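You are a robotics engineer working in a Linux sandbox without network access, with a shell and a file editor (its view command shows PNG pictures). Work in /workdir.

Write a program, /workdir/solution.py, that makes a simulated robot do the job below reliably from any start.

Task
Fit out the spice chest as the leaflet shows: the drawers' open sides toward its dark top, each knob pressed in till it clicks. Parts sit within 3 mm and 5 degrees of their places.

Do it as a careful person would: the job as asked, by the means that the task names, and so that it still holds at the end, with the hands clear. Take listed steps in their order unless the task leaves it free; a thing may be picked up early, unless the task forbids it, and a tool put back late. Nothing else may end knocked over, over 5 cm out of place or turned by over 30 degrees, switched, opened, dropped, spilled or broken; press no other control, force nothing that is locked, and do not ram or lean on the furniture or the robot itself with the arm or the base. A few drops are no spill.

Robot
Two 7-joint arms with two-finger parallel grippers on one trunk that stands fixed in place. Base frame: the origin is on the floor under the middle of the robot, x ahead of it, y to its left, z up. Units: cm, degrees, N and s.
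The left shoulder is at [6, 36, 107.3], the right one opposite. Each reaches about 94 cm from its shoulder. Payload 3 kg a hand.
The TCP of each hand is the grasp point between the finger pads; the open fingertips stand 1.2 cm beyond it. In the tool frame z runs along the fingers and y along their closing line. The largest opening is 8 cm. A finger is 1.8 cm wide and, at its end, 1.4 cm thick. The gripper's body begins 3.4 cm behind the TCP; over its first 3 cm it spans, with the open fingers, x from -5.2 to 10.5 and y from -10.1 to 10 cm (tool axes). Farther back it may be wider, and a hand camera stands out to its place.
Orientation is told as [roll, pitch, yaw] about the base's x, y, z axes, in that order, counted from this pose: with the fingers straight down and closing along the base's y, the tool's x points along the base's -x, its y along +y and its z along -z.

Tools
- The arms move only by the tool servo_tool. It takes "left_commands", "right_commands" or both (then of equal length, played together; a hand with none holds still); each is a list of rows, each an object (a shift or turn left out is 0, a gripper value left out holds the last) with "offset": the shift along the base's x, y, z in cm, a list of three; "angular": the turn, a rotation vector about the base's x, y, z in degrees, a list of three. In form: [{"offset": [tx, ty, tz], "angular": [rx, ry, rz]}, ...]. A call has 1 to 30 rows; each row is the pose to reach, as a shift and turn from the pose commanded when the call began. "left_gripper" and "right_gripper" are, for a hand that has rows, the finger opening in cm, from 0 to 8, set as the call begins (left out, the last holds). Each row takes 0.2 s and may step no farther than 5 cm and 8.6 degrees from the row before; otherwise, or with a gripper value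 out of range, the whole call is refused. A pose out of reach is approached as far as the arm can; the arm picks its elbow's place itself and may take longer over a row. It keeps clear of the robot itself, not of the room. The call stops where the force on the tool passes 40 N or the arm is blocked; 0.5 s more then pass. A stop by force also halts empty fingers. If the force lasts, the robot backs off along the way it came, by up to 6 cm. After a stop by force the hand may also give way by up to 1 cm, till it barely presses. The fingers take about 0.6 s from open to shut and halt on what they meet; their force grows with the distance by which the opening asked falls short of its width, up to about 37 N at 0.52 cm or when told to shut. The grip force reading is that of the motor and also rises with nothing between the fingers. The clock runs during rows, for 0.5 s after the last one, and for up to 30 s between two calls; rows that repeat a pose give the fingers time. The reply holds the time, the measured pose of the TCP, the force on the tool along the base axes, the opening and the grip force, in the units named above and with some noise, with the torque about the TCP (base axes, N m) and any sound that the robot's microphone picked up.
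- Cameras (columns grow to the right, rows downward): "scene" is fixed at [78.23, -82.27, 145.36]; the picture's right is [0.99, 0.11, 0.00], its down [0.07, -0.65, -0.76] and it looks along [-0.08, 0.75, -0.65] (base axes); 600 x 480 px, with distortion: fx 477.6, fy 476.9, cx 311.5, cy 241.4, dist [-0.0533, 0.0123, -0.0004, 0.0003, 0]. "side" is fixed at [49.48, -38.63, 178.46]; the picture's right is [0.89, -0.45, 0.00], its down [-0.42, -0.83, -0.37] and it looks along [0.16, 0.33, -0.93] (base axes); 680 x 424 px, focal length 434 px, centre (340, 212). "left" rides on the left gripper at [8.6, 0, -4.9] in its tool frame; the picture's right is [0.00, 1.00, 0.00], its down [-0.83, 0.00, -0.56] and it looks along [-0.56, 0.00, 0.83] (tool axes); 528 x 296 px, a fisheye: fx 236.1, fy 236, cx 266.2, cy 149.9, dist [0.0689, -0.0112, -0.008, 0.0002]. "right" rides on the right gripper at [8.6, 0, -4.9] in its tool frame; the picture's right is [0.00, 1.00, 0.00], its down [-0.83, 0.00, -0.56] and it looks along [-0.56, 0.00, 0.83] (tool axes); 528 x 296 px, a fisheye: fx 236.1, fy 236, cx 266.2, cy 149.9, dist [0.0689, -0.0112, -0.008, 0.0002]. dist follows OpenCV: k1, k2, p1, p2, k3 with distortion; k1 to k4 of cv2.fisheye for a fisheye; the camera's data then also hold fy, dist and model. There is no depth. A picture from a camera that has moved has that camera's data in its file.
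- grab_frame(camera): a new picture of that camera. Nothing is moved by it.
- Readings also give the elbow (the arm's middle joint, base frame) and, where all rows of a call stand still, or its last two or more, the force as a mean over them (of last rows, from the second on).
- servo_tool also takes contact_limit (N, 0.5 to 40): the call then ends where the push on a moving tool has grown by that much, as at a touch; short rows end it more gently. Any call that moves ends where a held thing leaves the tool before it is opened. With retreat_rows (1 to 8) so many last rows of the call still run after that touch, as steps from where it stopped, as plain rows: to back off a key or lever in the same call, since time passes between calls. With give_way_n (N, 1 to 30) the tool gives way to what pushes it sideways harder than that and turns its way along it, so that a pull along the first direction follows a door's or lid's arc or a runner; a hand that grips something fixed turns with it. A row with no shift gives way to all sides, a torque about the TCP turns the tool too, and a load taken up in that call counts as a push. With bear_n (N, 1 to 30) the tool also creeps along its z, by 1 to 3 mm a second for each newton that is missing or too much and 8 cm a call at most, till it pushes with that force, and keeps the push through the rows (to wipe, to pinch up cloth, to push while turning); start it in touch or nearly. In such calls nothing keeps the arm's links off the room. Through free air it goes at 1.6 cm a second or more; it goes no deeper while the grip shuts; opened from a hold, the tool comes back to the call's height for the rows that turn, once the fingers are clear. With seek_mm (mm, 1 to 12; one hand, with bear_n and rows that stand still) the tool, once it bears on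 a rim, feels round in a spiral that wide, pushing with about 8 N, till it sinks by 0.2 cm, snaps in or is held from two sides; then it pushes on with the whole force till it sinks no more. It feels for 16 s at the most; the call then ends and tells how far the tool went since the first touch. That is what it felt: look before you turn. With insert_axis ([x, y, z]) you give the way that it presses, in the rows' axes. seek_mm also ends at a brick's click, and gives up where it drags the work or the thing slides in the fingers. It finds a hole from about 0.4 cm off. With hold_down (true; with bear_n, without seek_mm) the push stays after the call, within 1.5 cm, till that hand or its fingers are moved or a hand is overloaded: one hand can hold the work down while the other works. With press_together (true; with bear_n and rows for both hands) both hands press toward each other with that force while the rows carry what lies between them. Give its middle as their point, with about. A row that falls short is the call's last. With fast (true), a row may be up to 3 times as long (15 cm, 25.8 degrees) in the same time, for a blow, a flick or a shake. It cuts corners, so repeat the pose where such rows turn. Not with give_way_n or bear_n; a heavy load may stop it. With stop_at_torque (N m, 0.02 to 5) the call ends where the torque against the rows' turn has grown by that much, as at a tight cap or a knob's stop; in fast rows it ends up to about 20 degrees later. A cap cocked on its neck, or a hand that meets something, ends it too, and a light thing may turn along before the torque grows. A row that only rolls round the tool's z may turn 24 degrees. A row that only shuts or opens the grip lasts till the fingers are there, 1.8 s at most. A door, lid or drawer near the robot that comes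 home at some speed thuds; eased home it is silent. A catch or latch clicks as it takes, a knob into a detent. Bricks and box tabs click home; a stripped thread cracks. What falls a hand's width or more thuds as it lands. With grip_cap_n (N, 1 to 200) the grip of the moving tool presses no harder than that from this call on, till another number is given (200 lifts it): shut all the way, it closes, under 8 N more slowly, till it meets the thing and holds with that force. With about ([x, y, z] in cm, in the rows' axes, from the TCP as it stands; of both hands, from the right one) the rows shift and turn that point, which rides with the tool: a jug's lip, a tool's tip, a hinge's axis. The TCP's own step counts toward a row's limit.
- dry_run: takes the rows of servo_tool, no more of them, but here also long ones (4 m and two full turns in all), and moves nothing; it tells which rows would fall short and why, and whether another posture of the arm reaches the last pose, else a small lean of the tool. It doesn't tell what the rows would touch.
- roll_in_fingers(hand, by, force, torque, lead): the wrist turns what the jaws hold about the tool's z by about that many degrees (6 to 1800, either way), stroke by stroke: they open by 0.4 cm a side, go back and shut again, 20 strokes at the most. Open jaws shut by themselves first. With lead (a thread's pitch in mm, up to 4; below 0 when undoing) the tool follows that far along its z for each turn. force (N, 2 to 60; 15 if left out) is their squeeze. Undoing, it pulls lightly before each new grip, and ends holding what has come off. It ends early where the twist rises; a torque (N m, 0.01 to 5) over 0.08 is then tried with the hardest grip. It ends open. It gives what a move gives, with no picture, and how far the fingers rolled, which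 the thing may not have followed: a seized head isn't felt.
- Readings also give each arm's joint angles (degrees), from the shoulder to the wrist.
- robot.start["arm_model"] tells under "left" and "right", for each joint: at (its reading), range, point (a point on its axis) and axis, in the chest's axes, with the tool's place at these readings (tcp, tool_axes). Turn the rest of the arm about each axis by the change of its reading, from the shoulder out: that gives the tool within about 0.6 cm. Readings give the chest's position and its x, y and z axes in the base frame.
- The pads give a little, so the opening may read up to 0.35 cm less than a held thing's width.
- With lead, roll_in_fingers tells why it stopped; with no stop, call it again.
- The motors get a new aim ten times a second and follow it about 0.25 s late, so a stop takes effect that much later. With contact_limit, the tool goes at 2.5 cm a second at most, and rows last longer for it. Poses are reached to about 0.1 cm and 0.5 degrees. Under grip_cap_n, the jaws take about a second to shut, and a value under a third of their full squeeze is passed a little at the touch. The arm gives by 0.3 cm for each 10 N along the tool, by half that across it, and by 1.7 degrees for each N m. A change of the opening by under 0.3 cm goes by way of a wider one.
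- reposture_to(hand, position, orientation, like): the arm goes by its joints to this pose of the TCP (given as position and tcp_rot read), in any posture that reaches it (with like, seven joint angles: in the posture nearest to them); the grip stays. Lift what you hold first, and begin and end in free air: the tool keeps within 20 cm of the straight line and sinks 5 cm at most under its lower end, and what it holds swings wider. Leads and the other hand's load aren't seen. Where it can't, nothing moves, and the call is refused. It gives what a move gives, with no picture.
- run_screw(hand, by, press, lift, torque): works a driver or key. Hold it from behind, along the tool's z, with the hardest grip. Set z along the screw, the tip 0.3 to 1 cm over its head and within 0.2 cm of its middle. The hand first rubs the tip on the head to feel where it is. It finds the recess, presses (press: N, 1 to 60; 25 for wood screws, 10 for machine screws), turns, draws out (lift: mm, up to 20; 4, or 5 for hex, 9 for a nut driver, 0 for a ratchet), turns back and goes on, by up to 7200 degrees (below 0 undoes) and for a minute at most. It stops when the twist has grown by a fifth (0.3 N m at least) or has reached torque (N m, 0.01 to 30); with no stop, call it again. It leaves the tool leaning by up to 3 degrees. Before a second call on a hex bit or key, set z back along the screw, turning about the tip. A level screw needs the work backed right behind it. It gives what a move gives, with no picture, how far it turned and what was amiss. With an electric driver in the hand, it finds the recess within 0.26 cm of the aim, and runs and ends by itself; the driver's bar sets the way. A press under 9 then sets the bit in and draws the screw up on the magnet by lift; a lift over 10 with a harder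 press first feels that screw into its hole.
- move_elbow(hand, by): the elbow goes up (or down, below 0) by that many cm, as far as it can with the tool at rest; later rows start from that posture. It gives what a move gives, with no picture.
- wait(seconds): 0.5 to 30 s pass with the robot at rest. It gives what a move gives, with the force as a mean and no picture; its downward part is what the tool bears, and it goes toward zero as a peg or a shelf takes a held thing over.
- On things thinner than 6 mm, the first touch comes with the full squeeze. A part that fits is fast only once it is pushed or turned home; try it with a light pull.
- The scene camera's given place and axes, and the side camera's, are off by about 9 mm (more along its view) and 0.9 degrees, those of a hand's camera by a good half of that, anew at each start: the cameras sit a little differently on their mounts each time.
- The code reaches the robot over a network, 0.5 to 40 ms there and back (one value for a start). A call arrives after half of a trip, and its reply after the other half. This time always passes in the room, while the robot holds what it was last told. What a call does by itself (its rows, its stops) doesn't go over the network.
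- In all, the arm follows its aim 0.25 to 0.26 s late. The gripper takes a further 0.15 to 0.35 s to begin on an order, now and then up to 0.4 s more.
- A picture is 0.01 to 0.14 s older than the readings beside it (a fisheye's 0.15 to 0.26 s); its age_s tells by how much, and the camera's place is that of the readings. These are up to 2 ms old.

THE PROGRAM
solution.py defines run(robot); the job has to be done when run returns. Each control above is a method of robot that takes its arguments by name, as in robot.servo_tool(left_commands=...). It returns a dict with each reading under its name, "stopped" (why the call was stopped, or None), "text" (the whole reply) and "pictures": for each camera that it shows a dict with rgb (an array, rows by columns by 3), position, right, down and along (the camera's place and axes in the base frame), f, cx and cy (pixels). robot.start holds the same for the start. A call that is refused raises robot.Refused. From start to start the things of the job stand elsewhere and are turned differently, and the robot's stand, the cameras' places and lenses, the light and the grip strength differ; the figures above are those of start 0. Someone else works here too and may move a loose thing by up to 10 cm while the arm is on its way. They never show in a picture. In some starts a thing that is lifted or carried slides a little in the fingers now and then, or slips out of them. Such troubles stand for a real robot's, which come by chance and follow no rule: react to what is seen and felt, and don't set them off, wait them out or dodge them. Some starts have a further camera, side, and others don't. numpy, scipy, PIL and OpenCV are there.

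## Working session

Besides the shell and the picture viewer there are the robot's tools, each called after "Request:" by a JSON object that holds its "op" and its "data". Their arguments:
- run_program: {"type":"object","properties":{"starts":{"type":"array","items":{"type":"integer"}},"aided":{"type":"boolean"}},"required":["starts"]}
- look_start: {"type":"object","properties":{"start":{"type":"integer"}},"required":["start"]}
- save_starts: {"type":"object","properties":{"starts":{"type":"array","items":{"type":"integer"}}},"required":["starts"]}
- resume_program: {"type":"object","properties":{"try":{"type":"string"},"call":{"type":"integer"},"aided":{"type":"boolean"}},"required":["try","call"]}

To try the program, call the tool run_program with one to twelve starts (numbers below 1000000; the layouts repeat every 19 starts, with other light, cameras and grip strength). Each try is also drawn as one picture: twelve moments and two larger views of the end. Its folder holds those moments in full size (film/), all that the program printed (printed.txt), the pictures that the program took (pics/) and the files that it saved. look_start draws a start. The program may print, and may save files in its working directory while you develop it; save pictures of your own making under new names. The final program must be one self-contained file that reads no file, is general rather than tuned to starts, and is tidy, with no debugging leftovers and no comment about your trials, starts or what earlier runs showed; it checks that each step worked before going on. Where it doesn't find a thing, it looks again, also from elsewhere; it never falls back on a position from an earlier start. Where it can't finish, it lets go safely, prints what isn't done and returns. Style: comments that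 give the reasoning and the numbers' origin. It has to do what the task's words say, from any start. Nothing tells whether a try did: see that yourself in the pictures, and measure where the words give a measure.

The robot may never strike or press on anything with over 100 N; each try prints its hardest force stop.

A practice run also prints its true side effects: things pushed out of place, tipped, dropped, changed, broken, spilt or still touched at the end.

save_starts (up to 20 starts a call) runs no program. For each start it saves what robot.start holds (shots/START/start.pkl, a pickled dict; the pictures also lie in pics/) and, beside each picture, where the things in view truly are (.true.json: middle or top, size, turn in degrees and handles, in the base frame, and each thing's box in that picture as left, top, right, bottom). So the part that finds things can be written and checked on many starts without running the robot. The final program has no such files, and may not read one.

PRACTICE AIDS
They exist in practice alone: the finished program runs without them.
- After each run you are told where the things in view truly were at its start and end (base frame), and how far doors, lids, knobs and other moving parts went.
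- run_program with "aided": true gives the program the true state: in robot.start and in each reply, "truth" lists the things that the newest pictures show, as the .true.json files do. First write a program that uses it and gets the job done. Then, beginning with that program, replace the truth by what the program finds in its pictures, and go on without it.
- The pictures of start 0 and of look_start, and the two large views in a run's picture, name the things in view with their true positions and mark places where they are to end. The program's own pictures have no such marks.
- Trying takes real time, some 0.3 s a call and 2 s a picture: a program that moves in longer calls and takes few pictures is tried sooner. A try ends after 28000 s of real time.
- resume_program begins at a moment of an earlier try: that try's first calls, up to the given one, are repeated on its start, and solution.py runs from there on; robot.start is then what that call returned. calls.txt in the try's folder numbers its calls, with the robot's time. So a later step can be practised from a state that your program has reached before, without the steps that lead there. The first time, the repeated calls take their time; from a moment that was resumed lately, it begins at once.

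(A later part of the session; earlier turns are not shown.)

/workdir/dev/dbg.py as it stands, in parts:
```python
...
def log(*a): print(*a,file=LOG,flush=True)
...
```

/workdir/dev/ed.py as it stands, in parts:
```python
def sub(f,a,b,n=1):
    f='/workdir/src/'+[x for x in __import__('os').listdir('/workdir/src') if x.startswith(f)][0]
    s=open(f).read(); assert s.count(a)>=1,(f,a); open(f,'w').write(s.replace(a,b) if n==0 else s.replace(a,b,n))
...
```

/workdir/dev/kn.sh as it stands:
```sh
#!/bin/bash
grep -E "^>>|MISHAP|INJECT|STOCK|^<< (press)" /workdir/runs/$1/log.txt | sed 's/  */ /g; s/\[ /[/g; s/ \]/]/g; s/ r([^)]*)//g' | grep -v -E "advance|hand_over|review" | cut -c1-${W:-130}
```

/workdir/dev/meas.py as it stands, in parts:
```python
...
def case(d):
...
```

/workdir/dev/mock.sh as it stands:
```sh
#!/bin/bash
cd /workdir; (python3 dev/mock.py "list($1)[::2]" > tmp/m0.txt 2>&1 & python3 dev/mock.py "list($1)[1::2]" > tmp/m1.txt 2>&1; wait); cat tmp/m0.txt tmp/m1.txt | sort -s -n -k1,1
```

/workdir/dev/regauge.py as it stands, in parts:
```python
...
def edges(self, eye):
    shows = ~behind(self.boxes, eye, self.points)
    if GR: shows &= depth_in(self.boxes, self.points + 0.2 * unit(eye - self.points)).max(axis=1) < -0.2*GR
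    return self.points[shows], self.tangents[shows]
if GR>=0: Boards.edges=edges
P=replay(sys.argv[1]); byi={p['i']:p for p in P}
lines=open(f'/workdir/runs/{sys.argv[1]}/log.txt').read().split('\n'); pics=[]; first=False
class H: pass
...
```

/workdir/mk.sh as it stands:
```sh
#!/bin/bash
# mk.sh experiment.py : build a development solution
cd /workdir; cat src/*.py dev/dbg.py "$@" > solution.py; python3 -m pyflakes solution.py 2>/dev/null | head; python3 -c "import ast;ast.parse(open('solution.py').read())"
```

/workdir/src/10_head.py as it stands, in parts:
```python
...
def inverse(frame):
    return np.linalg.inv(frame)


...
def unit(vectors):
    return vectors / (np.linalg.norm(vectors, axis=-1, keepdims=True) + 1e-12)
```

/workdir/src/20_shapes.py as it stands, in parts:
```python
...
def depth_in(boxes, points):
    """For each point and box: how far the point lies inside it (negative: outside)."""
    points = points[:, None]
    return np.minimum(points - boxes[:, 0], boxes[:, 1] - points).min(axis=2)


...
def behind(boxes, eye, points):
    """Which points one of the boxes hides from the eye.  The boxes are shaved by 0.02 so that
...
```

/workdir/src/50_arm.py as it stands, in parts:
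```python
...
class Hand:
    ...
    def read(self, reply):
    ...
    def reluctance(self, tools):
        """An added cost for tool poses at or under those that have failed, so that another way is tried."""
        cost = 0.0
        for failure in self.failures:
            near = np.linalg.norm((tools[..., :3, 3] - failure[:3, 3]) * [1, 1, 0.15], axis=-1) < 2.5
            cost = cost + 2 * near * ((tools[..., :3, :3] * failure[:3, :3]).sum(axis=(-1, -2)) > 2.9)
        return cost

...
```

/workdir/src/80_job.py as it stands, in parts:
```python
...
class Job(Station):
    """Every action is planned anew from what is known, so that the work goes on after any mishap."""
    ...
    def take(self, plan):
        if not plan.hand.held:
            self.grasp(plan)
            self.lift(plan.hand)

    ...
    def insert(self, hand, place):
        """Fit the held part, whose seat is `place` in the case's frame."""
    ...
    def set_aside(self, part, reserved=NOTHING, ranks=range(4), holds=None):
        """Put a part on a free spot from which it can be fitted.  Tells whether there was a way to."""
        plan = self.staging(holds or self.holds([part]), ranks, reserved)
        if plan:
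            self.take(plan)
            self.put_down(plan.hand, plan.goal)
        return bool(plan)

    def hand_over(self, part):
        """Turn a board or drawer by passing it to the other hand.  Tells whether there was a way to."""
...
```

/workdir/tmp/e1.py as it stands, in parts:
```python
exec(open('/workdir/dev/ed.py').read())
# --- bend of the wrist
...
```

```bash
cd /workdir; grep -c "does not go in" runs/*/printed.txt | grep -v ":0"; grep -n "\.edges(\|reluctance" src/*.py; cat runs/0[23]*/printed.txt | grep Trouble | sed 's/the \(lower shelf\|upper shelf\|divider\|small drawer\|wide drawer\|knob\|case\)/X/' | sort | uniq -c | sort -rn | cut -c1-120; cat dev/ed.py; sed -n '/^class Holds/,/^def cheapest/p' src/60_grips.py
```

```text
runs/017_start58/printed.txt:1
runs/027_start109/printed.txt:1
runs/028_start109/printed.txt:1
runs/036_start136/printed.txt:8
src/30_vision.py:89:        points, tangents = thing.shape.edges(to_local(thing.pose, view.eye))
src/45_fallen.py:21:            points, tangents = thing.shape.edges(to_local(thing.pose, view.eye))
src/50_arm.py:213:    def reluctance(self, tools):
src/60_grips.py:162:        costs = costs + strain(hand.side, tools) + hand.reluctance(tools)
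src/60_grips.py:175:        costs = self.costs + strain(side, tools, most_lean) + self.hand.reluctance(tools) + np.reshape(extra, (-1, 1))
src/60_grips.py:205:        costs += hand.reluctance(frames @ grip)
src/60_grips.py:267:    costs = (0.08 * strain(hand.side, tools, 50) + hand.reluctance(tools)
src/80_job.py:239:            costs = (strain(hand.side, above) + hand.reluctance(above)
src/80_job.py:318:                    if (not plan.hand.reluctance(plan.goal @ plan.grip)
     41 Trouble: X slipped out of the fingers.
     20 Trouble: X is not where it was.
     18 Trouble: no grip gets X to its place.
     17 Trouble: the fingers did not get X.
     10 Trouble: X is not to be seen.
     10 Trouble: X does not go in.
      9 Trouble: X is the other way round.
      8 Trouble: the right hand did not arrive: out of reach.
      8 Trouble: the left hand did not arrive: out of reach.
      8 Trouble: dropped on purpose.
      5 Trouble: the left hand did not arrive: no way is free.
      2 Trouble: the left arm has touched something.
      2 Trouble: something is under X.
      2 Trouble: X has turned in the fingers.
      1 Trouble: the left hand did not arrive: stopped in row 4 (left hand): the force on the tool passed its limit at 4
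      1 Trouble: the left hand did not arrive: stopped in row 2 (left hand): the force on the tool passed its limit at 5
      1 Trouble: the left hand did not arrive: stopped in row 2 (left hand): the force on the tool passed its limit at 4
      1 Trouble: the left hand did not arrive: stopped in row 2 (left hand): the force on the tool passed its limit at 4
      1 Trouble: the left hand did not arrive: stopped in row 1 (left hand): the force on the tool passed its limit at 4
      1 Trouble: X is not felt at home.
def sub(f,a,b,n=1):
    f='/workdir/src/'+[x for x in __import__('os').listdir('/workdir/src') if x.startswith(f)][0]
    s=open(f).read(); assert s.count(a)>=1,(f,a); open(f,'w').write(s.replace(a,b) if n==0 else s.replace(a,b,n))
def cut(f,a,b,new):
    f='/workdir/src/'+[x for x in __import__('os').listdir('/workdir/src') if x.startswith(f)][0]
    s=open(f).read(); i=s.index(a); j=s.index(b,i+1) if b else len(s); open(f,'w').write(s[:i]+new+s[j:])
class Holds:
    """The grips by which a hand can take a thing where it is, or the one in which it has it.  With
    `ends`, only those in which it could be brought to one of these poses, turned about the vertical.
    `ways` takes the place of the grips of its kind."""

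    def __init__(self, hand, thing, obstacles, ends=None, ways=None):
        self.hand, self.thing, self.obstacles = hand, thing, obstacles
        if hand.held is thing:
            self.picks = self.grips = inverse(hand.hold)[None]
            self.widths, self.costs = np.array([hand.width]), np.zeros(1)
            return
        grips, widths, costs = ways or grips_of(thing.kind)
        picks = grips
        if thing.kind in STEPS and thing.kind != 'knob' and upright_stretch(hand.side, thing.middle) > STRETCH - 1:
            # Leaning adds reach.  A part may be taken askew, since it tips into line as the fingers shut;
            # a board has 6 degrees of play in the rest.
            some = np.flatnonzero((widths < 5) & (costs < 1))
            for skew in (-4, 4) if thing.kind in BOARDS else (-10, -5, 5, 10):
                picks = np.concatenate([picks, grips[some] @ pose(turn=(skew, 0, 0))])
                grips, widths = np.concatenate([grips, grips[some]]), np.r_[widths, widths[some]]
                costs = np.r_[costs, costs[some] + 0.25 * abs(skew)]
        tools = thing.pose @ picks
        costs = costs + strain(hand.side, tools) + hand.reluctance(tools)
        if ends is not None:
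            costs[(np.array(ends)[:, 2, :3] @ grips[:, :3, 2].T).min(axis=0) > -np.cos(np.radians(MOST_LEAN))] = np.inf
        open_ = np.isfinite(costs)
        costs[open_] += crowding(hand.side, tools[open_], widths[open_], obstacles)
        keep = np.isfinite(costs)
        self.picks, self.grips, self.widths, self.costs = picks[keep], grips[keep], widths[keep], costs[keep]

    def best(self, goals, extra=0.0, spare=0.0, most_lean=MOST_LEAN):
        """The cheapest grip that also brings the thing to one of the goals, or at least to `spare`
        above it.  `extra` is each goal's own cost."""
        side = self.hand.side
        tools = shifted(np.array(goals)[:, None] @ self.grips, spare * UP)
        costs = self.costs + strain(side, tools, most_lean) + self.hand.reluctance(tools) + np.reshape(extra, (-1, 1))
        costs = np.where(stretch(side, shifted(tools, 6 * UP)) > STRETCH, np.inf, costs).ravel()  # it comes from above
        tools, order, best = tools.reshape(-1, 4, 4), np.argsort(costs), None
        for start in range(0, min(3000, np.isfinite(costs).sum()), 150):
            batch = order[start:start + 150]
            if best and costs[batch[0]] >= best.cost:
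                break
            total = costs[batch] + crowding(side, tools[batch], self.widths[batch % len(self.grips)], self.obstacles)
            if total.min() < (best.cost if best else np.inf):
                goal, k = divmod(batch[total.argmin()], len(self.grips))
                best = Plan(total.min(), self.hand, self.thing, self.picks[k], self.grips[k],
                            self.widths[k], goals[goal])
        return best


def cheapest(plans):
```

```bash
cd /workdir; cat > /tmp/e.py <<'EOF'
exec(open('/workdir/dev/ed.py').read())
sub('20','''        shows = ~behind(self.boxes, eye, self.points)
        return self.points[shows], self.tangents[shows]''','''        shows = ~behind(self.boxes, eye, self.points)
        # An edge seen within 2 degrees of along its face may as well be hidden, and would then be drawn
        # onto the face's near edge.  A hand's own camera sees a held board like that.
        sights = self.points[shows] + 0.2 * unit(eye - self.points[shows])
        shows[shows] = depth_in(self.boxes, sights).max(axis=1) < -0.2 * np.sin(np.radians(2))
        return self.points[shows], self.tangents[shows]''')
sub('80','''        if plan:
            place = inverse(self.case.pose) @ plan.goal
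            self.take(plan)
            self.insert(plan.hand, place)
        return bool(plan)
''','''        # What has failed with the part held as it is would fail again: it has to be gripped anew first.
        if not plan or plan.hand.held and plan.hand.reluctance(plan.goal @ plan.grip):
            return False
        place = inverse(self.case.pose) @ plan.goal
        self.take(plan)
        self.insert(plan.hand, place)
        return True
''')
EOF
python3 /tmp/e.py; sed -n 12,32p src/45_fallen.py; python3 dev/regauge.py 037_start136 -1 b | sed 's/  */ /g'
cat > dev/inj2.py <<'EOF'

# ---- injection: the first grip on an upper shelf, and on the wide drawer, never finds the opening
_enter=Job.enter; _put=Job.put_down; BAD={'upper shelf','wide drawer'}
def enter(s,hand,*a):
    if hand.held.kind in BAD: log('INJECT no entry'); return False
    return _enter(s,hand,*a)
def put(s,hand,goal):
    if hand.held.place is not None: BAD.discard(hand.held.kind)
    return _put(s,hand,goal)
Job.enter=enter; Job.put_down=put
EOF
./mk.sh dev/inj2.py; (time dev/mock.sh "range(19)") 2>&1 | cut -c1-110 | tail -26
```

```text
        self.eye, self.axes = view.eye, frame_of(view.eye, unit(np.cross(ahead, [1, 0, 0])), ahead)[:3, :3]
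        grid = np.dstack(np.meshgrid(*[np.arange(2 * self.HALF + 1)] * 2))
        tint = view.tints(view.pixels(self.eye + self.rays(grid)))
        ends = [cv2.createLineSegmentDetector().detect(np.clip(128 + 90 * image, 0, 255).astype(np.uint8))[0]
                for image in (tint[..., :2].mean(axis=2), tint[..., 0] - tint[..., 2])]
        ends = np.vstack([found.reshape(-1, 2, 2) for found in ends if found is not None] + [np.empty((0, 2, 2))])
        ends = ends[np.linalg.norm(ends[:, 1] - ends[:, 0], axis=1) > 9]
        outlines = [np.empty((0, 2, 3))]
        for thing in known:
            points, tangents = thing.shape.edges(to_local(thing.pose, view.eye))
            shows = ~view.hidden(to_world(thing.pose, points), [other for other in known if other is not thing])
            outlines.append(to_world(thing.pose, points[shows, None] + tangents[shows, None] * [[-0.35], [0.35]]))
        self.draw(self.pixels(np.vstack(outlines)))
        along = ends[:, :1] + np.linspace(0.1, 0.9, 7)[:, None] * (ends[:, 1:] - ends[:, :1])
        heading = unit(ends[:, 1:] - ends[:, :1])
        wood = np.max([self.sample(woodiness(tint), along + side * heading[..., ::-1] * [1, -1])
                       for side in (-2, 2)], axis=0)
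        points = (self.eye + 25 * self.rays(along)).reshape(-1, 3)
        new = view.covers(points, view.pixels(points)).reshape(wood.shape) * wood * (self.match(along, heading) < 0.4)
        self.ends = ends[new.mean(axis=1) > 0.35]
        self.draw(self.ends)
lower s l 0.38 0.81 foot [ 0.03 0.08 -0.03] turn [-0.1 -0.6 -0.1] | 0.81 foot [ 0.06 0.14 -0.02] turn [-0.4 -0.4 -0.1]
upper s l 0.38 0.75 foot [-0.06 0.08 0. ] turn [ 0.1 -0.2 0. ] | 0.75 foot [-0.06 0.09 0. ] turn [ 0.2 -0.2 -0.1]
divider l 0.38 0.87 foot [0.12 0.06 0.01] turn [ 0.1 -0.4 0. ] | 0.89 foot [ 0.11 0.08 -0.01] turn [ 0.2 -0.5 -0.3]
divider l 0.38 0.81 foot [-0.21 0. -0. ] turn [ 0.3 0.1 -0.1] | 0.83 foot [-0.2 0. -0.04] turn [ 0.5 0.4 -0.3]
0 OK cpu11 t484 n244 Rsd >[70,-42] Lsd >[62,40] Rc ~case[-12,0] Lls8° Lus Ld Ld Rsd Rsd Lsd Rsd Rwd Lk Lk Lk8°
1 OK cpu12 t425 n213 Lc ~case[-5,0] Lus ~rest[-1,0] Lls Lus Ld Ld Rsd Rsd Rsd Rsd12°sk10(4.7) Rwd8° Lk nw Lk n
2 OK cpu6 t450 n228 Rwd >[62,-22] Lc ~case[-4,0] Lus ~rest[-4,1] Lls Lus Ld Ld Rsd Rsd Rsd Rsd Rwd8° Lk Lk Lk 
3 OK cpu7 t503 n244 Rsd >[78,-38] Rk23°(5.6) >[68,20] Lc8° ~case[-11,-12] Lus ~rest[-3,1] Lls4°sk4 Lus Ld Ld R
4 OK cpu8 t429 n210 Lus ~rest[-5,1] Lls Lus ~rest[1,0] Lus Ld Ld Rsd Rsd Rsd8° Rsd15°x Rwd Lk nw Lk Lk Lk Lk8°
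5 OK cpu8 t453 n225 Rk22°(4.1) >[60,-34] Lc ~case[-3,-1] Lus ~rest[-2,0] Lls Lus Ld Ld Rsd Rsd Rsd8° Rsd15°x R
6 OK cpu8 t491 n241 Rk >[66,-34] nw Lk >[70,42] nw Lc ~case[-7,0] Lls Lus Ld Ld Rsd Rsd Rsdx Rsd15°x Lwd8° Rk 
7 OK cpu7 t409 n207 Lc ~case[-4,-2] Lus ~rest[-3,0] Lls8° Lus Ld Ld Lsd Rsd Rsd Rsd15°x(3.4) Rwd Lk nw Lk nw L
8 OK cpu5 t457 n233 Lus ~rest[-3,0] Lls Lus Ld Ld Rsd Rsd Rsd Rsd15°x Rwd Lk Lk Lk Rk Rc(5.0) ~case[-1,-12] Lk
9 OK cpu9 t491 n235 Rsd >[62,-36] Rsd >[72,-44] Lc ~case[-4,-3] Lls Lus Ld Ld Rsd Rsd Rsdx Rsdx Rwd9°sk5 Lk Lk
10 OK cpu5 t451 n221 Rwd >[66,-44] Lc ~case[-5,0] Lls Lus Ld Ld Rsd Rsd Rsd Rsd31°sk10(7.7) >[80,-22] Rsd8° Rw
11 OK cpu7 t470 n241 Lk8° >[60,46] nw Lus ~rest[-5,0] Lls Lus ~rest[1,0] Lus Ld Ld Rsd Rsd Rsd8° Rsdx Rwd Lk L
12 OK cpu5 t473 n230 Rk23°(4.6) >[60,-26] Lc ~case[-4,-2] Lus ~rest[-1,1] Lls8° Lus Ld Ld Lsd Rsd Rsd15°x Rsd2
13 OK cpu5 t466 n224 Rwd >[62,-30] Lc ~case[-5,0] Lls8° Lus Ld Ld Lsd Rsd Rsd Rsd25°sk10(7.2) Rwd Lk nw Lk Lk8
14 OK cpu5 t401 n201 Lus ~rest[-3,0] Lls8° Lus Ld Ld Rsd Rsd Rsd15°(3.9) Rsd30°x(8.5) Rwd Lk nw Lk Lk nw Lk nw
15 OK cpu6 t522 n257 Lk >[70,42] nw Rk30°(8.4) >[64,-46] nw Rk >[78,-36] nw Lc ~case[-7,0] Lus ~rest[-2,2] Lls
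16 OK cpu6 t448 n236 Rsd >[80,-48] nw Lk >[72,34] nw Rc ~case[-10,1] Lus ~rest[-1,1] Lls8° Lus Ld Ld Rsd Rsd R
17 OK cpu8 t497 n249 Lk23°(4.3) >[76,42] nw Rk8° >[76,-44] nw Lc ~case[-6,0] Lus ~rest[-4,0] Lls Lus Ld Ld Rsd
18 OK cpu5 t451 n217 Rwd >[62,-24] Rsd >[66,-40] Lc ~case[-9,-11] Lls Lus Ld Ld8° Rsd Rsd Rsd7° Rsd8°x nw Rwd 

real	1m10.711s
user	2m13.171s
sys	0m0.813s
```

Request:
{"op": "run_program", "data": {"starts": [136], "aided": true}}

```text
start 136: the program ran to its end; ended at 1094 s after 807 calls; force stops 0; side effects: none; picture: runs/042_start136/film.png
truly, at the start (base frame, cm): spice chest case middle [82.9, 9.8, 78.1], turned 87.0 degrees; one-groove shelf middle [89.6, 33.8, 78.2], turned -94.0 degrees; two-groove shelf middle [83.6, 34.3, 78.2], turned -94.0 degrees; divider middle [77.9, 38.0, 78.2], turned -94.0 degrees; divider middle [77.4, 31.4, 78.2], turned -94.0 degrees; wide drawer middle [67.1, -25.2, 77.5], turned -84.0 degrees; small drawer middle [89.7, -30.2, 77.5], turned -47.0 degrees; small drawer middle [77.9, -24.6, 77.5], turned -163.0 degrees; small drawer middle [88.1, -12.8, 77.5], turned 157.0 degrees; small drawer middle [74.6, -12.6, 77.5], turned -13.0 degrees; drawer knob middle [69.4, 14.8, 75.5], turned 106.0 degrees; drawer knob middle [83.4, 46.4, 75.5], turned 171.0 degrees; drawer knob middle [78.4, 45.7, 75.5], turned -82.0 degrees; drawer knob middle [64.5, 12.3, 75.5], turned -151.0 degrees; drawer knob middle [64.0, 18.0, 75.5], turned 42.0 degrees; knob rack middle [68.0, 35.5, 74.9], turned -90.0 degrees
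truly, at the end (base frame, cm): spice chest case middle [71.8, -2.5, 78.1], turned 87.0 degrees; one-groove shelf middle [74.4, -2.6, 78.1], turned 87.0 degrees; two-groove shelf middle [69.1, -2.4, 78.1], turned -93.0 degrees; divider middle [66.4, -2.2, 78.1], turned -3.0 degrees; divider middle [71.7, -2.5, 78.1], turned -3.0 degrees; wide drawer middle [77.2, -2.7, 78.1], turned 87.0 degrees; small drawer middle [72.0, 1.4, 78.1], turned 87.0 degrees; small drawer middle [71.6, -6.4, 78.1], turned 87.0 degrees; small drawer middle [66.6, 1.7, 78.1], turned 87.0 degrees; small drawer middle [66.1, -6.2, 78.1], turned 87.0 degrees; drawer knob middle [71.6, -6.4, 82.2], turned 54.0 degrees; drawer knob middle [66.6, 1.7, 82.2], turned 117.0 degrees; drawer knob middle [72.0, 1.4, 82.2], turned -162.0 degrees; drawer knob middle [77.2, -2.7, 82.2], turned -156.0 degrees; drawer knob middle [66.1, -6.2, 82.2], turned -4.0 degrees; knob rack middle [68.0, 35.5, 74.9], turned -90.0 degrees
Trouble: the upper shelf does not go in.
Trouble: the wide drawer does not go in.
The chest is fitted out.
```

```bash
cd /workdir; cat src/*.py > solution.py; R=$(ls runs | tail -1); W=120 dev/kn.sh $R | grep -v -E "STOCK|INJECT" | sed -n 9,50p
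```

```text
>> grasp left lower shelf@[86.8 34.6 78.2] cost 2.3 w 0.8 at [86.8 34.65 81.1] [-0. -4. 86.]
>> insert left [-0. -2.7 0.58]
<< press left lower shelf@[74.6 -2.4 78.1] = 
>> grasp left upper shelf@[80.7 35.3 78.2] cost 0.0 w 0.8 at [80.71 35.3 81.1] [0. -0. -94.]
>> insert left [-0. 2.7 0.58]
!! MISHAP insert the upper shelf does not go in [71.84 -2.3 78.08]
>> put_down left [80. 18. 74.]
>> grasp left upper shelf@[80. 18. 77.5] cost 0.6 w 0.8 at [82.36 18.01 80.4] [-0. -7. -0.]
>> insert left [0. 2.7 0.58]
<< press left upper shelf@[69.1 -2.5 78.1] = 
>> grasp left divider@[74.6 32.2 78.2] cost 0.0 w 0.6 at [74.55 32.23 81.1] [0. -0. -94.]
>> insert left [-0. 0. 0.58]
<< press left divider@[71.9 -2.4 78.1] = 
>> grasp left divider@[75.1 38.7 78.2] cost 0.0 w 0.6 at [75.06 38.73 81.1] [-0. -0. -95.]
>> insert left [0. 5.4 0.58]
<< press left divider@[66.5 -2.2 78.1] = 
>> grasp right small drawer@[77.9 -24.6 77.6] cost 0.9 w 4.5 at [77.92 -24.61 80.4] [-0. -0. 196.]
>> insert right [-3.95 0. 0.58]
<< press right small drawer@[71.6 -6.4 78.2] = 
>> grasp right small drawer@[78. -38. 77.6] cost 1.5 w 7.1 at [78.01 -37.96 80.4] [0. -0. 136.]
>> insert right [-3.95 5.4 0.58]
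<< press right small drawer@[66.2 -6.1 78.2] = 
>> grasp right small drawer@[89.6 -30.2 77.6] cost 2.1 w 4.5 at [87.85 -28.2 80.4] [-11. -10. -48.]
>> insert right [3.95 0. 0.58]
<< press right small drawer@[71.9 1.4 78.2] = 
>> grasp right small drawer@[88.1 -12.8 77.6] cost 2.6 w 4.5 at [85.64 -11.7 80.8] [-6. -14. 156.]
>> insert right [3.95 5.4 0.58]
<< press right small drawer@[66.5 1.8 78.2] = 
>> grasp right wide drawer@[67.1 -25.1 77.6] cost 1.0 w 4.5 at [67.06 -25.13 80.4] [-0. 0. -84.]
>> insert right [0. -5.4 0.58]
!! MISHAP insert the wide drawer does not go in [71.72 -2.45 78.08]
>> put_down right [72. -48. 74.]
>> grasp right wide drawer@[72. -48.1 77.6] cost 1.1 w 4.5 at [68.87 -51.18 80.4] [-0. 0. 45.]
>> insert right [-0. -5.4 0.58]
<< press right wide drawer@[77.1 -2.7 78.2] = 
>> grasp right knob@[66. -40. 75.5] cost 0.4 w 1.8 at [66. -40.05 76.75] [-0. -0. 90.]
>> insert right [-3.95 0. 6.68]
<< press right knob@[71.6 -6.4 82.2] = 
>> grasp left knob@[78.4 45.7 75.5] cost 0.4 w 1.8 at [78.45 45.68 76.75] [0. -0. -13.]
>> insert left [3.95 0. 6.68]
<< press left knob@[72. 1.4 82.2] = 
>> grasp left knob@[64. 18. 75.5] cost 0.4 w 1.8 at [64.03 18.05 76.75] [0. -0. -108.]
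```

```bash
cd /workdir; cat src/*.py > solution.py; python3 dev/unused.py; awk 'length>120' solution.py | wc -l; cp solution.py old/solution_final_043.py; md5sum solution.py
```

```text
unused: ['run']
attr unused: []
undefined: set()
faces {'eye'}
0
6592597347aea6caf31cff949fe92cfd  solution.py
```

Request:
{"op": "run_program", "data": {"starts": [138,139,140,143,144,145,146,147,148,174]}}

```text
start 138: the program ran to its end; ended at 1018 s after 749 calls; force stops 0; side effects: none; picture: runs/043_start138/film.png
truly, at the start (base frame, cm): spice chest case middle [75.0, -0.5, 78.1], turned 90.0 degrees; one-groove shelf middle [86.3, 23.6, 78.2], turned -87.0 degrees; two-groove shelf middle [80.4, 23.3, 78.2], turned -87.0 degrees; divider middle [74.2, 26.3, 78.2], turned -87.0 degrees; divider middle [74.5, 19.7, 78.2], turned -87.0 degrees; wide drawer middle [73.1, -38.2, 77.5], turned 118.0 degrees; small drawer middle [64.8, -22.3, 77.5], turned 31.0 degrees; small drawer middle [75.6, -18.0, 77.5], turned 12.0 degrees; small drawer middle [89.0, -24.5, 77.5], turned 102.0 degrees; small drawer middle [85.1, -37.5, 77.5], turned -176.0 degrees; drawer knob middle [81.0, 34.9, 75.5], turned -41.0 degrees; drawer knob middle [60.6, 3.0, 75.5], turned -175.0 degrees; drawer knob middle [73.6, 32.9, 75.5], turned 151.0 degrees; drawer knob middle [66.9, 39.8, 75.5], turned 158.0 degrees; drawer knob middle [58.4, 22.3, 75.5], turned -44.0 degrees; knob rack middle [63.0, 25.5, 74.9], turned -90.0 degrees
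truly, at the end (base frame, cm): spice chest case middle [72.0, -1.0, 78.1], turned 91.0 degrees; one-groove shelf middle [74.7, -0.9, 78.1], turned 91.0 degrees; two-groove shelf middle [69.3, -1.0, 78.1], turned -89.0 degrees; divider middle [66.6, -1.1, 78.1], turned 1.0 degrees; divider middle [72.0, -1.0, 78.1], turned -179.0 degrees; wide drawer middle [77.4, -0.9, 78.1], turned 91.0 degrees; small drawer middle [72.1, -5.0, 78.1], turned 91.0 degrees; small drawer middle [71.9, 2.9, 78.1], turned 91.0 degrees; small drawer middle [66.7, -5.1, 78.1], turned 91.0 degrees; small drawer middle [66.5, 2.9, 78.1], turned 91.0 degrees; drawer knob middle [71.9, 2.9, 82.2], turned -95.0 degrees; drawer knob middle [66.5, 2.9, 82.2], turned 132.0 degrees; drawer knob middle [72.1, -5.0, 82.2], turned 95.0 degrees; drawer knob middle [66.7, -5.1, 82.2], turned -125.0 degrees; drawer knob middle [77.4, -0.9, 82.2], turned 80.0 degrees; knob rack middle [63.0, 25.5, 74.9], turned -90.0 degrees
Trouble: the fingers did not get the knob.
Trouble: the knob has turned in the fingers.
The chest is fitted out.

start 139: the program ran to its end; ended at 936 s after 662 calls; force stops 0; side effects: none; picture: runs/043_start139/film.png
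truly, at the start (base frame, cm): spice chest case middle [77.0, 1.9, 78.1], turned 93.0 degrees; one-groove shelf middle [83.4, 28.4, 78.2], turned -91.0 degrees; two-groove shelf middle [77.4, 28.5, 78.2], turned -91.0 degrees; divider middle [71.5, 31.9, 78.2], turned -91.0 degrees; divider middle [71.3, 25.3, 78.2], turned -91.0 degrees; wide drawer middle [62.0, -21.5, 77.5], turned -124.0 degrees; small drawer middle [81.3, -13.3, 77.5], turned -156.0 degrees; small drawer middle [82.1, -43.7, 77.5], turned 143.0 degrees; small drawer middle [75.9, -27.7, 77.5], turned -146.0 degrees; small drawer middle [88.6, -24.7, 77.5], turned -127.0 degrees; drawer knob middle [58.8, 1.8, 75.5], turned -118.0 degrees; drawer knob middle [60.1, 9.0, 75.5], turned -133.0 degrees; drawer knob middle [57.8, 23.2, 75.5], turned -29.0 degrees; drawer knob middle [60.5, 43.9, 75.5], turned 121.0 degrees; drawer knob middle [55.1, 11.9, 75.5], turned -24.0 degrees; knob rack middle [63.0, 25.5, 74.9], turned -90.0 degrees
truly, at the end (base frame, cm): spice chest case middle [70.9, 0.9, 78.1], turned 93.0 degrees; one-groove shelf middle [73.6, 0.9, 78.1], turned 93.0 degrees; two-groove shelf middle [68.2, 0.7, 78.1], turned -88.0 degrees; divider middle [65.5, 0.6, 78.1], turned -178.0 degrees; divider middle [71.0, 0.8, 78.1], turned 3.0 degrees; wide drawer middle [76.3, 1.1, 78.1], turned 93.0 degrees; small drawer middle [70.8, 4.7, 78.1], turned 93.0 degrees; small drawer middle [71.2, -3.2, 78.1], turned 93.0 degrees; small drawer middle [65.7, -3.3, 78.1], turned 92.0 degrees; small drawer middle [65.4, 4.4, 78.1], turned 92.0 degrees; drawer knob middle [65.7, -3.3, 82.2], turned -122.0 degrees; drawer knob middle [71.2, -3.2, 82.2], turned 171.0 degrees; drawer knob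 middle [65.4, 4.4, 82.2], turned -76.0 degrees; drawer knob middle [70.8, 4.7, 82.2], turned 66.0 degrees; drawer knob middle [76.3, 1.1, 82.2], turned 34.0 degrees; knob rack middle [63.0, 25.5, 74.9], turned -90.0 degrees
Trouble: the upper shelf slipped out of the fingers.
The chest is fitted out.

start 140: the program ran to its end; ended at 867 s after 610 calls; force stops 0; side effects: none; picture: runs/043_start140/film.png
truly, at the start (base frame, cm): spice chest case middle [73.4, 2.0, 78.1], turned -9.0 degrees; one-groove shelf middle [88.2, 32.1, 78.2], turned -67.0 degrees; two-groove shelf middle [82.7, 29.7, 78.2], turned -67.0 degrees; divider middle [75.9, 30.3, 78.2], turned -67.0 degrees; divider middle [78.5, 24.3, 78.2], turned -67.0 degrees; wide drawer middle [62.8, -36.2, 77.5], turned -143.0 degrees; small drawer middle [66.6, -16.5, 77.5], turned -79.0 degrees; small drawer middle [57.8, -18.8, 77.5], turned -108.0 degrees; small drawer middle [81.4, -27.6, 77.5], turned 88.0 degrees; small drawer middle [92.0, -40.0, 77.5], turned -83.0 degrees; drawer knob middle [69.5, 38.9, 75.5], turned -120.0 degrees; drawer knob middle [63.4, 45.6, 75.5], turned 68.0 degrees; drawer knob middle [67.4, 33.3, 75.5], turned -77.0 degrees; drawer knob middle [91.9, 17.7, 75.5], turned -16.0 degrees; drawer knob middle [54.8, 17.7, 75.5], turned -111.0 degrees; knob rack middle [63.0, 25.5, 74.9], turned -90.0 degrees
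truly, at the end (base frame, cm): spice chest case middle [69.5, -0.2, 78.1], turned -9.0 degrees; one-groove shelf middle [69.0, -2.9, 78.1], turned -9.0 degrees; two-groove shelf middle [69.9, 2.5, 78.1], turned -9.0 degrees; divider middle [69.5, -0.2, 78.1], turned -99.0 degrees; divider middle [70.3, 5.2, 78.1], turned -99.0 degrees; wide drawer middle [68.6, -5.5, 78.1], turned -9.0 degrees; small drawer middle [66.4, 5.8, 78.1], turned -9.0 degrees; small drawer middle [73.3, -0.8, 78.1], turned -9.0 degrees; small drawer middle [65.6, 0.4, 78.1], turned -9.0 degrees; small drawer middle [74.3, 4.6, 78.1], turned -9.0 degrees; drawer knob middle [68.6, -5.5, 82.2], turned 68.0 degrees; drawer knob middle [66.4, 5.8, 82.2], turned -100.0 degrees; drawer knob middle [73.3, -0.8, 82.2], turned 125.0 degrees; drawer knob middle [65.6, 0.4, 82.2], turned -162.0 degrees; drawer knob middle [74.3, 4.6, 82.2], turned -6.0 degrees; knob rack middle [63.0, 25.5, 74.9], turned -90.0 degrees
The chest is fitted out.

start 143: the program ran to its end; ended at 920 s after 656 calls; force stops 0; side effects: none; picture: runs/043_start143/film.png
truly, at the start (base frame, cm): spice chest case middle [73.6, 2.3, 78.1], turned 7.0 degrees; one-groove shelf middle [86.1, 36.5, 78.2], turned -80.0 degrees; two-groove shelf middle [80.2, 35.5, 78.2], turned -80.0 degrees; divider middle [73.7, 37.7, 78.2], turned -80.0 degrees; divider middle [74.8, 31.2, 78.2], turned -80.0 degrees; wide drawer middle [57.6, -14.7, 77.5], turned -90.0 degrees; small drawer middle [79.9, -30.0, 77.5], turned -154.0 degrees; small drawer middle [68.7, -16.2, 77.5], turned 107.0 degrees; small drawer middle [66.4, -31.2, 77.5], turned 144.0 degrees; small drawer middle [93.5, -21.1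, 77.5], turned 136.0 degrees; drawer knob middle [57.6, 40.7, 75.5], turned -111.0 degrees; drawer knob middle [90.2, 16.3, 75.5], turned 0.0 degrees; drawer knob middle [67.9, 20.2, 75.5], turned 151.0 degrees; drawer knob middle [78.5, 48.5, 75.5], turned 128.0 degrees; drawer knob middle [72.9, 47.6, 75.5], turned 12.0 degrees; knob rack middle [63.0, 35.5, 74.9], turned -90.0 degrees
truly, at the end (base frame, cm): spice chest case middle [69.8, 0.5, 78.1], turned 7.0 degrees; one-groove shelf middle [70.2, -2.2, 78.1], turned 7.0 degrees; two-groove shelf middle [69.5, 3.1, 78.1], turned -173.0 degrees; divider middle [69.8, 0.5, 78.1], turned -83.0 degrees; divider middle [69.1, 5.8, 78.1], turned -83.0 degrees; wide drawer middle [70.6, -4.9, 78.1], turned 7.0 degrees; small drawer middle [65.3, 5.4, 78.1], turned 7.0 degrees; small drawer middle [73.7, 0.9, 78.1], turned 7.0 degrees; small drawer middle [66.0, -0.1, 78.1], turned 7.0 degrees; small drawer middle [73.1, 6.3, 78.1], turned 7.0 degrees; drawer knob middle [73.1, 6.3, 82.2], turned -153.0 degrees; drawer knob middle [66.0, -0.1, 82.2], turned 32.0 degrees; drawer knob middle [73.7, 0.9, 82.2], turned 26.0 degrees; drawer knob middle [70.6, -4.9, 82.2], turned 9.0 degrees; drawer knob middle [65.3, 5.4, 82.2], turned -138.0 degrees; knob rack middle [63.0, 35.5, 74.9], turned -90.0 degrees
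The chest is fitted out.

start 144: the program ran to its end; ended at 959 s after 706 calls; force stops 0; side effects: none; picture: runs/043_start144/film.png
truly, at the start (base frame, cm): spice chest case middle [64.9, 1.3, 78.1], turned 77.0 degrees; one-groove shelf middle [89.5, 25.6, 78.2], turned -100.0 degrees; two-groove shelf middle [83.6, 26.7, 78.2], turned -100.0 degrees; divider middle [78.2, 31.0, 78.2], turned -100.0 degrees; divider middle [77.1, 24.5, 78.2], turned -100.0 degrees; wide drawer middle [71.0, -28.7, 77.5], turned 6.0 degrees; small drawer middle [83.0, -43.8, 77.5], turned 144.0 degrees; small drawer middle [67.6, -39.8, 77.5], turned 41.0 degrees; small drawer middle [71.4, -18.5, 77.5], turned -102.0 degrees; small drawer middle [86.6, -30.5, 77.5], turned -36.0 degrees; drawer knob middle [75.2, 40.8, 75.5], turned -133.0 degrees; drawer knob middle [56.8, 18.6, 75.5], turned -86.0 degrees; drawer knob middle [66.4, 40.8, 75.5], turned 18.0 degrees; drawer knob middle [71.2, 28.9, 75.5], turned 171.0 degrees; drawer knob middle [67.4, 17.4, 75.5], turned 166.0 degrees; knob rack middle [63.0, 25.5, 74.9], turned -90.0 degrees
truly, at the end (base frame, cm): spice chest case middle [65.2, -5.5, 78.1], turned 75.0 degrees; one-groove shelf middle [67.8, -6.2, 78.1], turned 75.0 degrees; two-groove shelf middle [62.6, -4.7, 78.1], turned -105.0 degrees; divider middle [65.2, -5.5, 78.1], turned -16.0 degrees; divider middle [60.0, -4.0, 78.1], turned -15.0 degrees; wide drawer middle [70.4, -6.9, 78.1], turned 75.0 degrees; small drawer middle [66.2, -1.7, 78.1], turned 75.0 degrees; small drawer middle [64.2, -9.3, 78.1], turned 75.0 degrees; small drawer middle [61.1, -0.2, 78.1], turned 75.0 degrees; small drawer middle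 [59.0, -7.8, 78.1], turned 75.0 degrees; drawer knob middle [66.2, -1.7, 82.2], turned 140.0 degrees; drawer knob middle [61.1, -0.2, 82.2], turned -59.0 degrees; drawer knob middle [70.4, -6.9, 82.2], turned -47.0 degrees; drawer knob middle [64.2, -9.3, 82.2], turned -121.0 degrees; drawer knob middle [59.0, -7.8, 82.2], turned 139.0 degrees; knob rack middle [63.0, 25.5, 74.9], turned -90.0 degrees
The chest is fitted out.

start 145: the program ran to its end; ended at 1124 s after 780 calls; force stops 0; side effects: none; picture: runs/043_start145/film.png
truly, at the start (base frame, cm): spice chest case middle [74.5, 4.5, 78.1], turned 80.0 degrees; one-groove shelf middle [86.2, 29.7, 78.2], turned -121.0 degrees; two-groove shelf middle [81.1, 32.8, 78.2], turned -121.0 degrees; divider middle [77.7, 38.7, 78.2], turned -121.0 degrees; divider middle [74.3, 33.1, 78.2], turned -121.0 degrees; wide drawer middle [70.4, -36.8, 77.5], turned -90.0 degrees; small drawer middle [77.3, -18.8, 77.5], turned 85.0 degrees; small drawer middle [62.5, -14.5, 77.5], turned 37.0 degrees; small drawer middle [86.6, -12.9, 77.5], turned -112.0 degrees; small drawer middle [94.1, -29.6, 77.5], turned 168.0 degrees; drawer knob middle [88.9, 12.9, 75.5], turned 145.0 degrees; drawer knob middle [59.8, 0.6, 75.5], turned -44.0 degrees; drawer knob middle [70.2, 49.3, 75.5], turned 63.0 degrees; drawer knob middle [55.2, 29.9, 75.5], turned 81.0 degrees; drawer knob middle [78.5, 19.2, 75.5], turned 44.0 degrees; knob rack middle [63.0, 30.5, 74.9], turned -90.0 degrees
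truly, at the end (base frame, cm): spice chest case middle [70.7, 2.9, 78.1], turned 81.0 degrees; one-groove shelf middle [73.3, 2.4, 78.1], turned 81.0 degrees; two-groove shelf middle [68.0, 3.3, 78.1], turned 81.0 degrees; divider middle [70.7, 2.9, 78.1], turned 170.0 degrees; divider middle [65.3, 3.8, 78.1], turned -10.0 degrees; wide drawer middle [75.9, 1.9, 78.1], turned 81.0 degrees; small drawer middle [71.3, 6.8, 78.1], turned 81.0 degrees; small drawer middle [70.0, -1.1, 78.1], turned 80.0 degrees; small drawer middle [64.7, -0.1, 78.1], turned 80.0 degrees; small drawer middle [66.0, 7.6, 78.1], turned 81.0 degrees; drawer knob middle [70.0, -1.1, 82.2], turned 170.0 degrees; drawer knob middle [64.7, -0.1, 82.2], turned -98.0 degrees; drawer knob middle [75.9, 1.9, 82.2], turned 7.0 degrees; drawer knob middle [66.0, 7.6, 82.2], turned -5.0 degrees; drawer knob middle [71.3, 6.8, 82.2], turned -22.0 degrees; knob rack middle [63.0, 30.5, 74.9], turned -90.0 degrees
Trouble: the wide drawer slipped out of the fingers.
Trouble: the wide drawer slipped out of the fingers.
Trouble: the knob slipped out of the fingers.
The chest is fitted out.

start 146: the program ran to its end; ended at 982 s after 687 calls; force stops 0; side effects: none; picture: runs/043_start146/film.png
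truly, at the start (base frame, cm): spice chest case middle [76.3, -5.8, 78.1], turned 90.0 degrees; one-groove shelf middle [84.3, 24.9, 78.2], turned -87.0 degrees; two-groove shelf middle [78.4, 24.6, 78.2], turned -87.0 degrees; divider middle [72.2, 27.5, 78.2], turned -87.0 degrees; divider middle [72.6, 20.9, 78.2], turned -87.0 degrees; wide drawer middle [62.3, -20.8, 77.5], turned -90.0 degrees; small drawer middle [69.5, 9.2, 77.5], turned 171.0 degrees; small drawer middle [79.2, -41.5, 77.5], turned -91.0 degrees; small drawer middle [76.9, -23.0, 77.5], turned 176.0 degrees; small drawer middle [92.2, -34.4, 77.5], turned -160.0 degrees; drawer knob middle [56.6, 28.5, 75.5], turned -17.0 degrees; drawer knob middle [56.6, 2.2, 75.5], turned 76.0 degrees; drawer knob middle [84.3, 37.1, 75.5], turned -171.0 degrees; drawer knob middle [76.8, 8.8, 75.5], turned -78.0 degrees; drawer knob middle [60.4, 12.1, 75.5], turned 73.0 degrees; knob rack middle [63.0, 25.5, 74.9], turned -90.0 degrees
truly, at the end (base frame, cm): spice chest case middle [70.0, -5.8, 78.1], turned 89.0 degrees; one-groove shelf middle [72.7, -5.8, 78.1], turned 89.0 degrees; two-groove shelf middle [67.3, -5.8, 78.1], turned -91.0 degrees; divider middle [70.0, -5.8, 78.1], turned 180.0 degrees; divider middle [64.6, -5.8, 78.1], turned 180.0 degrees; wide drawer middle [75.4, -5.8, 78.1], turned 89.0 degrees; small drawer middle [70.1, -1.9, 78.1], turned 89.0 degrees; small drawer middle [64.6, -1.9, 78.1], turned 90.0 degrees; small drawer middle [70.0, -9.7, 78.1], turned 89.0 degrees; small drawer middle [64.5, -9.7, 78.1], turned 89.0 degrees; drawer knob middle [64.5, -9.7, 82.2], turned -73.0 degrees; drawer knob middle [75.4, -5.8, 82.2], turned -156.0 degrees; drawer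 knob middle [70.0, -9.7, 82.2], turned -93.0 degrees; drawer knob middle [64.6, -1.9, 82.2], turned 29.0 degrees; drawer knob middle [70.1, -1.9, 82.2], turned -2.0 degrees; knob rack middle [63.0, 25.5, 74.9], turned -90.0 degrees
The chest is fitted out.

start 147: the program ran to its end; ended at 817 s after 589 calls; force stops 0; side effects: none; picture: runs/043_start147/film.png
truly, at the start (base frame, cm): spice chest case middle [69.3, -3.1, 78.1], turned 88.0 degrees; one-groove shelf middle [87.4, 25.7, 78.2], turned -86.0 degrees; two-groove shelf middle [81.5, 25.3, 78.2], turned -86.0 degrees; divider middle [75.3, 28.2, 78.2], turned -86.0 degrees; divider middle [75.7, 21.6, 78.2], turned -86.0 degrees; wide drawer middle [70.7, -20.4, 77.5], turned 164.0 degrees; small drawer middle [67.4, -30.5, 77.5], turned 73.0 degrees; small drawer middle [86.1, -7.7, 77.5], turned -21.0 degrees; small drawer middle [77.2, -41.5, 77.5], turned 66.0 degrees; small drawer middle [95.8, -29.6, 77.5], turned 115.0 degrees; drawer knob middle [76.4, 43.4, 75.5], turned -154.0 degrees; drawer knob middle [61.1, 9.9, 75.5], turned -80.0 degrees; drawer knob middle [56.1, 17.2, 75.5], turned 102.0 degrees; drawer knob middle [74.0, 15.2, 75.5], turned 32.0 degrees; drawer knob middle [83.3, 38.9, 75.5], turned 22.0 degrees; knob rack middle [63.0, 25.5, 74.9], turned -90.0 degrees
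truly, at the end (base frame, cm): spice chest case middle [69.3, -3.1, 78.1], turned 88.0 degrees; one-groove shelf middle [72.0, -3.3, 78.1], turned 88.0 degrees; two-groove shelf middle [66.6, -3.1, 78.1], turned -92.0 degrees; divider middle [69.3, -3.2, 78.1], turned 178.0 degrees; divider middle [63.9, -2.9, 78.1], turned 177.0 degrees; wide drawer middle [74.7, -3.3, 78.1], turned 88.0 degrees; small drawer middle [69.4, 0.7, 78.1], turned 88.0 degrees; small drawer middle [64.0, 1.1, 78.1], turned 88.0 degrees; small drawer middle [69.1, -7.1, 78.1], turned 88.0 degrees; small drawer middle [63.8, -6.8, 78.1], turned 88.0 degrees; drawer knob middle [63.8, -6.8, 82.2], turned 129.0 degrees; drawer knob middle [74.7, -3.3, 82.2], turned -97.0 degrees; drawer knob middle [69.1, -7.1, 82.2], turned 52.0 degrees; drawer knob middle [69.4, 0.7, 82.2], turned -22.0 degrees; drawer knob middle [64.0, 1.1, 82.2], turned -47.0 degrees; knob rack middle [63.0, 25.5, 74.9], turned -90.0 degrees
The chest is fitted out.

start 148: the program ran to its end; ended at 1087 s after 782 calls; force stops 0; side effects: none; picture: runs/043_start148/film.png
truly, at the start (base frame, cm): spice chest case middle [78.8, 2.9, 78.1], turned 178.0 degrees; one-groove shelf middle [87.0, 26.9, 78.2], turned -105.0 degrees; two-groove shelf middle [81.2, 28.5, 78.2], turned -105.0 degrees; divider middle [76.3, 33.3, 78.2], turned -105.0 degrees; divider middle [74.5, 26.9, 78.2], turned -105.0 degrees; wide drawer middle [61.3, -30.9, 77.5], turned -73.0 degrees; small drawer middle [74.7, -25.7, 77.5], turned 99.0 degrees; small drawer middle [65.6, -14.1, 77.5], turned 78.0 degrees; small drawer middle [83.9, -18.8, 77.5], turned 70.0 degrees; small drawer middle [74.6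, -46.9, 77.5], turned -6.0 degrees; drawer knob middle [60.8, 11.8, 75.5], turned -107.0 degrees; drawer knob middle [57.3, -8.6, 75.5], turned -29.0 degrees; drawer knob middle [89.2, 16.0, 75.5], turned 96.0 degrees; drawer knob middle [65.1, -5.4, 75.5], turned 105.0 degrees; drawer knob middle [63.6, 0.8, 75.5], turned -173.0 degrees; knob rack middle [63.0, 25.5, 74.9], turned -90.0 degrees
truly, at the end (base frame, cm): spice chest case middle [70.8, 2.9, 78.1], turned 179.0 degrees; one-groove shelf middle [70.8, 5.6, 78.1], turned 179.0 degrees; two-groove shelf middle [70.7, 0.2, 78.1], turned -1.0 degrees; divider middle [70.7, -2.5, 78.1], turned -92.0 degrees; divider middle [70.8, 2.9, 78.1], turned -91.0 degrees; wide drawer middle [71.0, 8.3, 78.1], turned 179.0 degrees; small drawer middle [66.9, 3.1, 78.1], turned 179.0 degrees; small drawer middle [74.8, 2.7, 78.1], turned 179.0 degrees; small drawer middle [74.7, -2.6, 78.1], turned 179.0 degrees; small drawer middle [66.8, -2.4, 78.1], turned 179.0 degrees; drawer knob middle [71.0, 8.3, 82.2], turned -99.0 degrees; drawer knob middle [74.7, -2.6, 82.2], turned -16.0 degrees; drawer knob middle [74.8, 2.7, 82.2], turned -3.0 degrees; drawer knob middle [66.8, -2.4, 82.2], turned 143.0 degrees; drawer knob middle [66.9, 3.1, 82.2], turned -44.0 degrees; knob rack middle [63.0, 25.5, 74.9], turned -90.0 degrees
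Trouble: the small drawer is not where it was.
The chest is fitted out.

start 174: the program ran to its end; ended at 995 s after 695 calls; force stops 0; side effects: none; picture: runs/043_start174/film.png
truly, at the start (base frame, cm): spice chest case middle [82.9, 9.8, 78.1], turned 87.0 degrees; one-groove shelf middle [89.6, 33.8, 78.2], turned -94.0 degrees; two-groove shelf middle [83.6, 34.3, 78.2], turned -94.0 degrees; divider middle [77.9, 38.0, 78.2], turned -94.0 degrees; divider middle [77.4, 31.4, 78.2], turned -94.0 degrees; wide drawer middle [67.1, -25.2, 77.5], turned -84.0 degrees; small drawer middle [89.7, -30.2, 77.5], turned -47.0 degrees; small drawer middle [77.9, -24.6, 77.5], turned -163.0 degrees; small drawer middle [88.1, -12.8, 77.5], turned 157.0 degrees; small drawer middle [74.6, -12.6, 77.5], turned -13.0 degrees; drawer knob middle [69.4, 14.8, 75.5], turned 106.0 degrees; drawer knob middle [83.4, 46.4, 75.5], turned 171.0 degrees; drawer knob middle [78.4, 45.7, 75.5], turned -82.0 degrees; drawer knob middle [64.5, 12.3, 75.5], turned -151.0 degrees; drawer knob middle [64.0, 18.0, 75.5], turned 42.0 degrees; knob rack middle [68.0, 35.5, 74.9], turned -90.0 degrees
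truly, at the end (base frame, cm): spice chest case middle [72.9, -1.9, 78.1], turned 88.0 degrees; one-groove shelf middle [75.6, -2.1, 78.1], turned 88.0 degrees; two-groove shelf middle [70.2, -1.9, 78.1], turned -92.0 degrees; divider middle [72.9, -2.0, 78.1], turned 178.0 degrees; divider middle [67.5, -1.8, 78.1], turned 177.0 degrees; wide drawer middle [78.4, -2.2, 78.1], turned 88.0 degrees; small drawer middle [67.6, 2.1, 78.1], turned 88.0 degrees; small drawer middle [67.4, -5.7, 78.1], turned 88.0 degrees; small drawer middle [72.8, -5.9, 78.1], turned 88.0 degrees; small drawer middle [73.1, 1.9, 78.1], turned 88.0 degrees; drawer knob middle [73.1, 1.9, 82.2], turned 59.0 degrees; drawer knob middle [72.8, -5.9, 82.2], turned 178.0 degrees; drawer knob middle [67.4, -5.7, 82.2], turned -155.0 degrees; drawer knob middle [78.4, -2.2, 82.2], turned -160.0 degrees; drawer knob middle [67.6, 2.1, 82.2], turned -5.0 degrees; knob rack middle [68.0, 35.5, 74.9], turned -90.0 degrees
The chest is fitted out.
```

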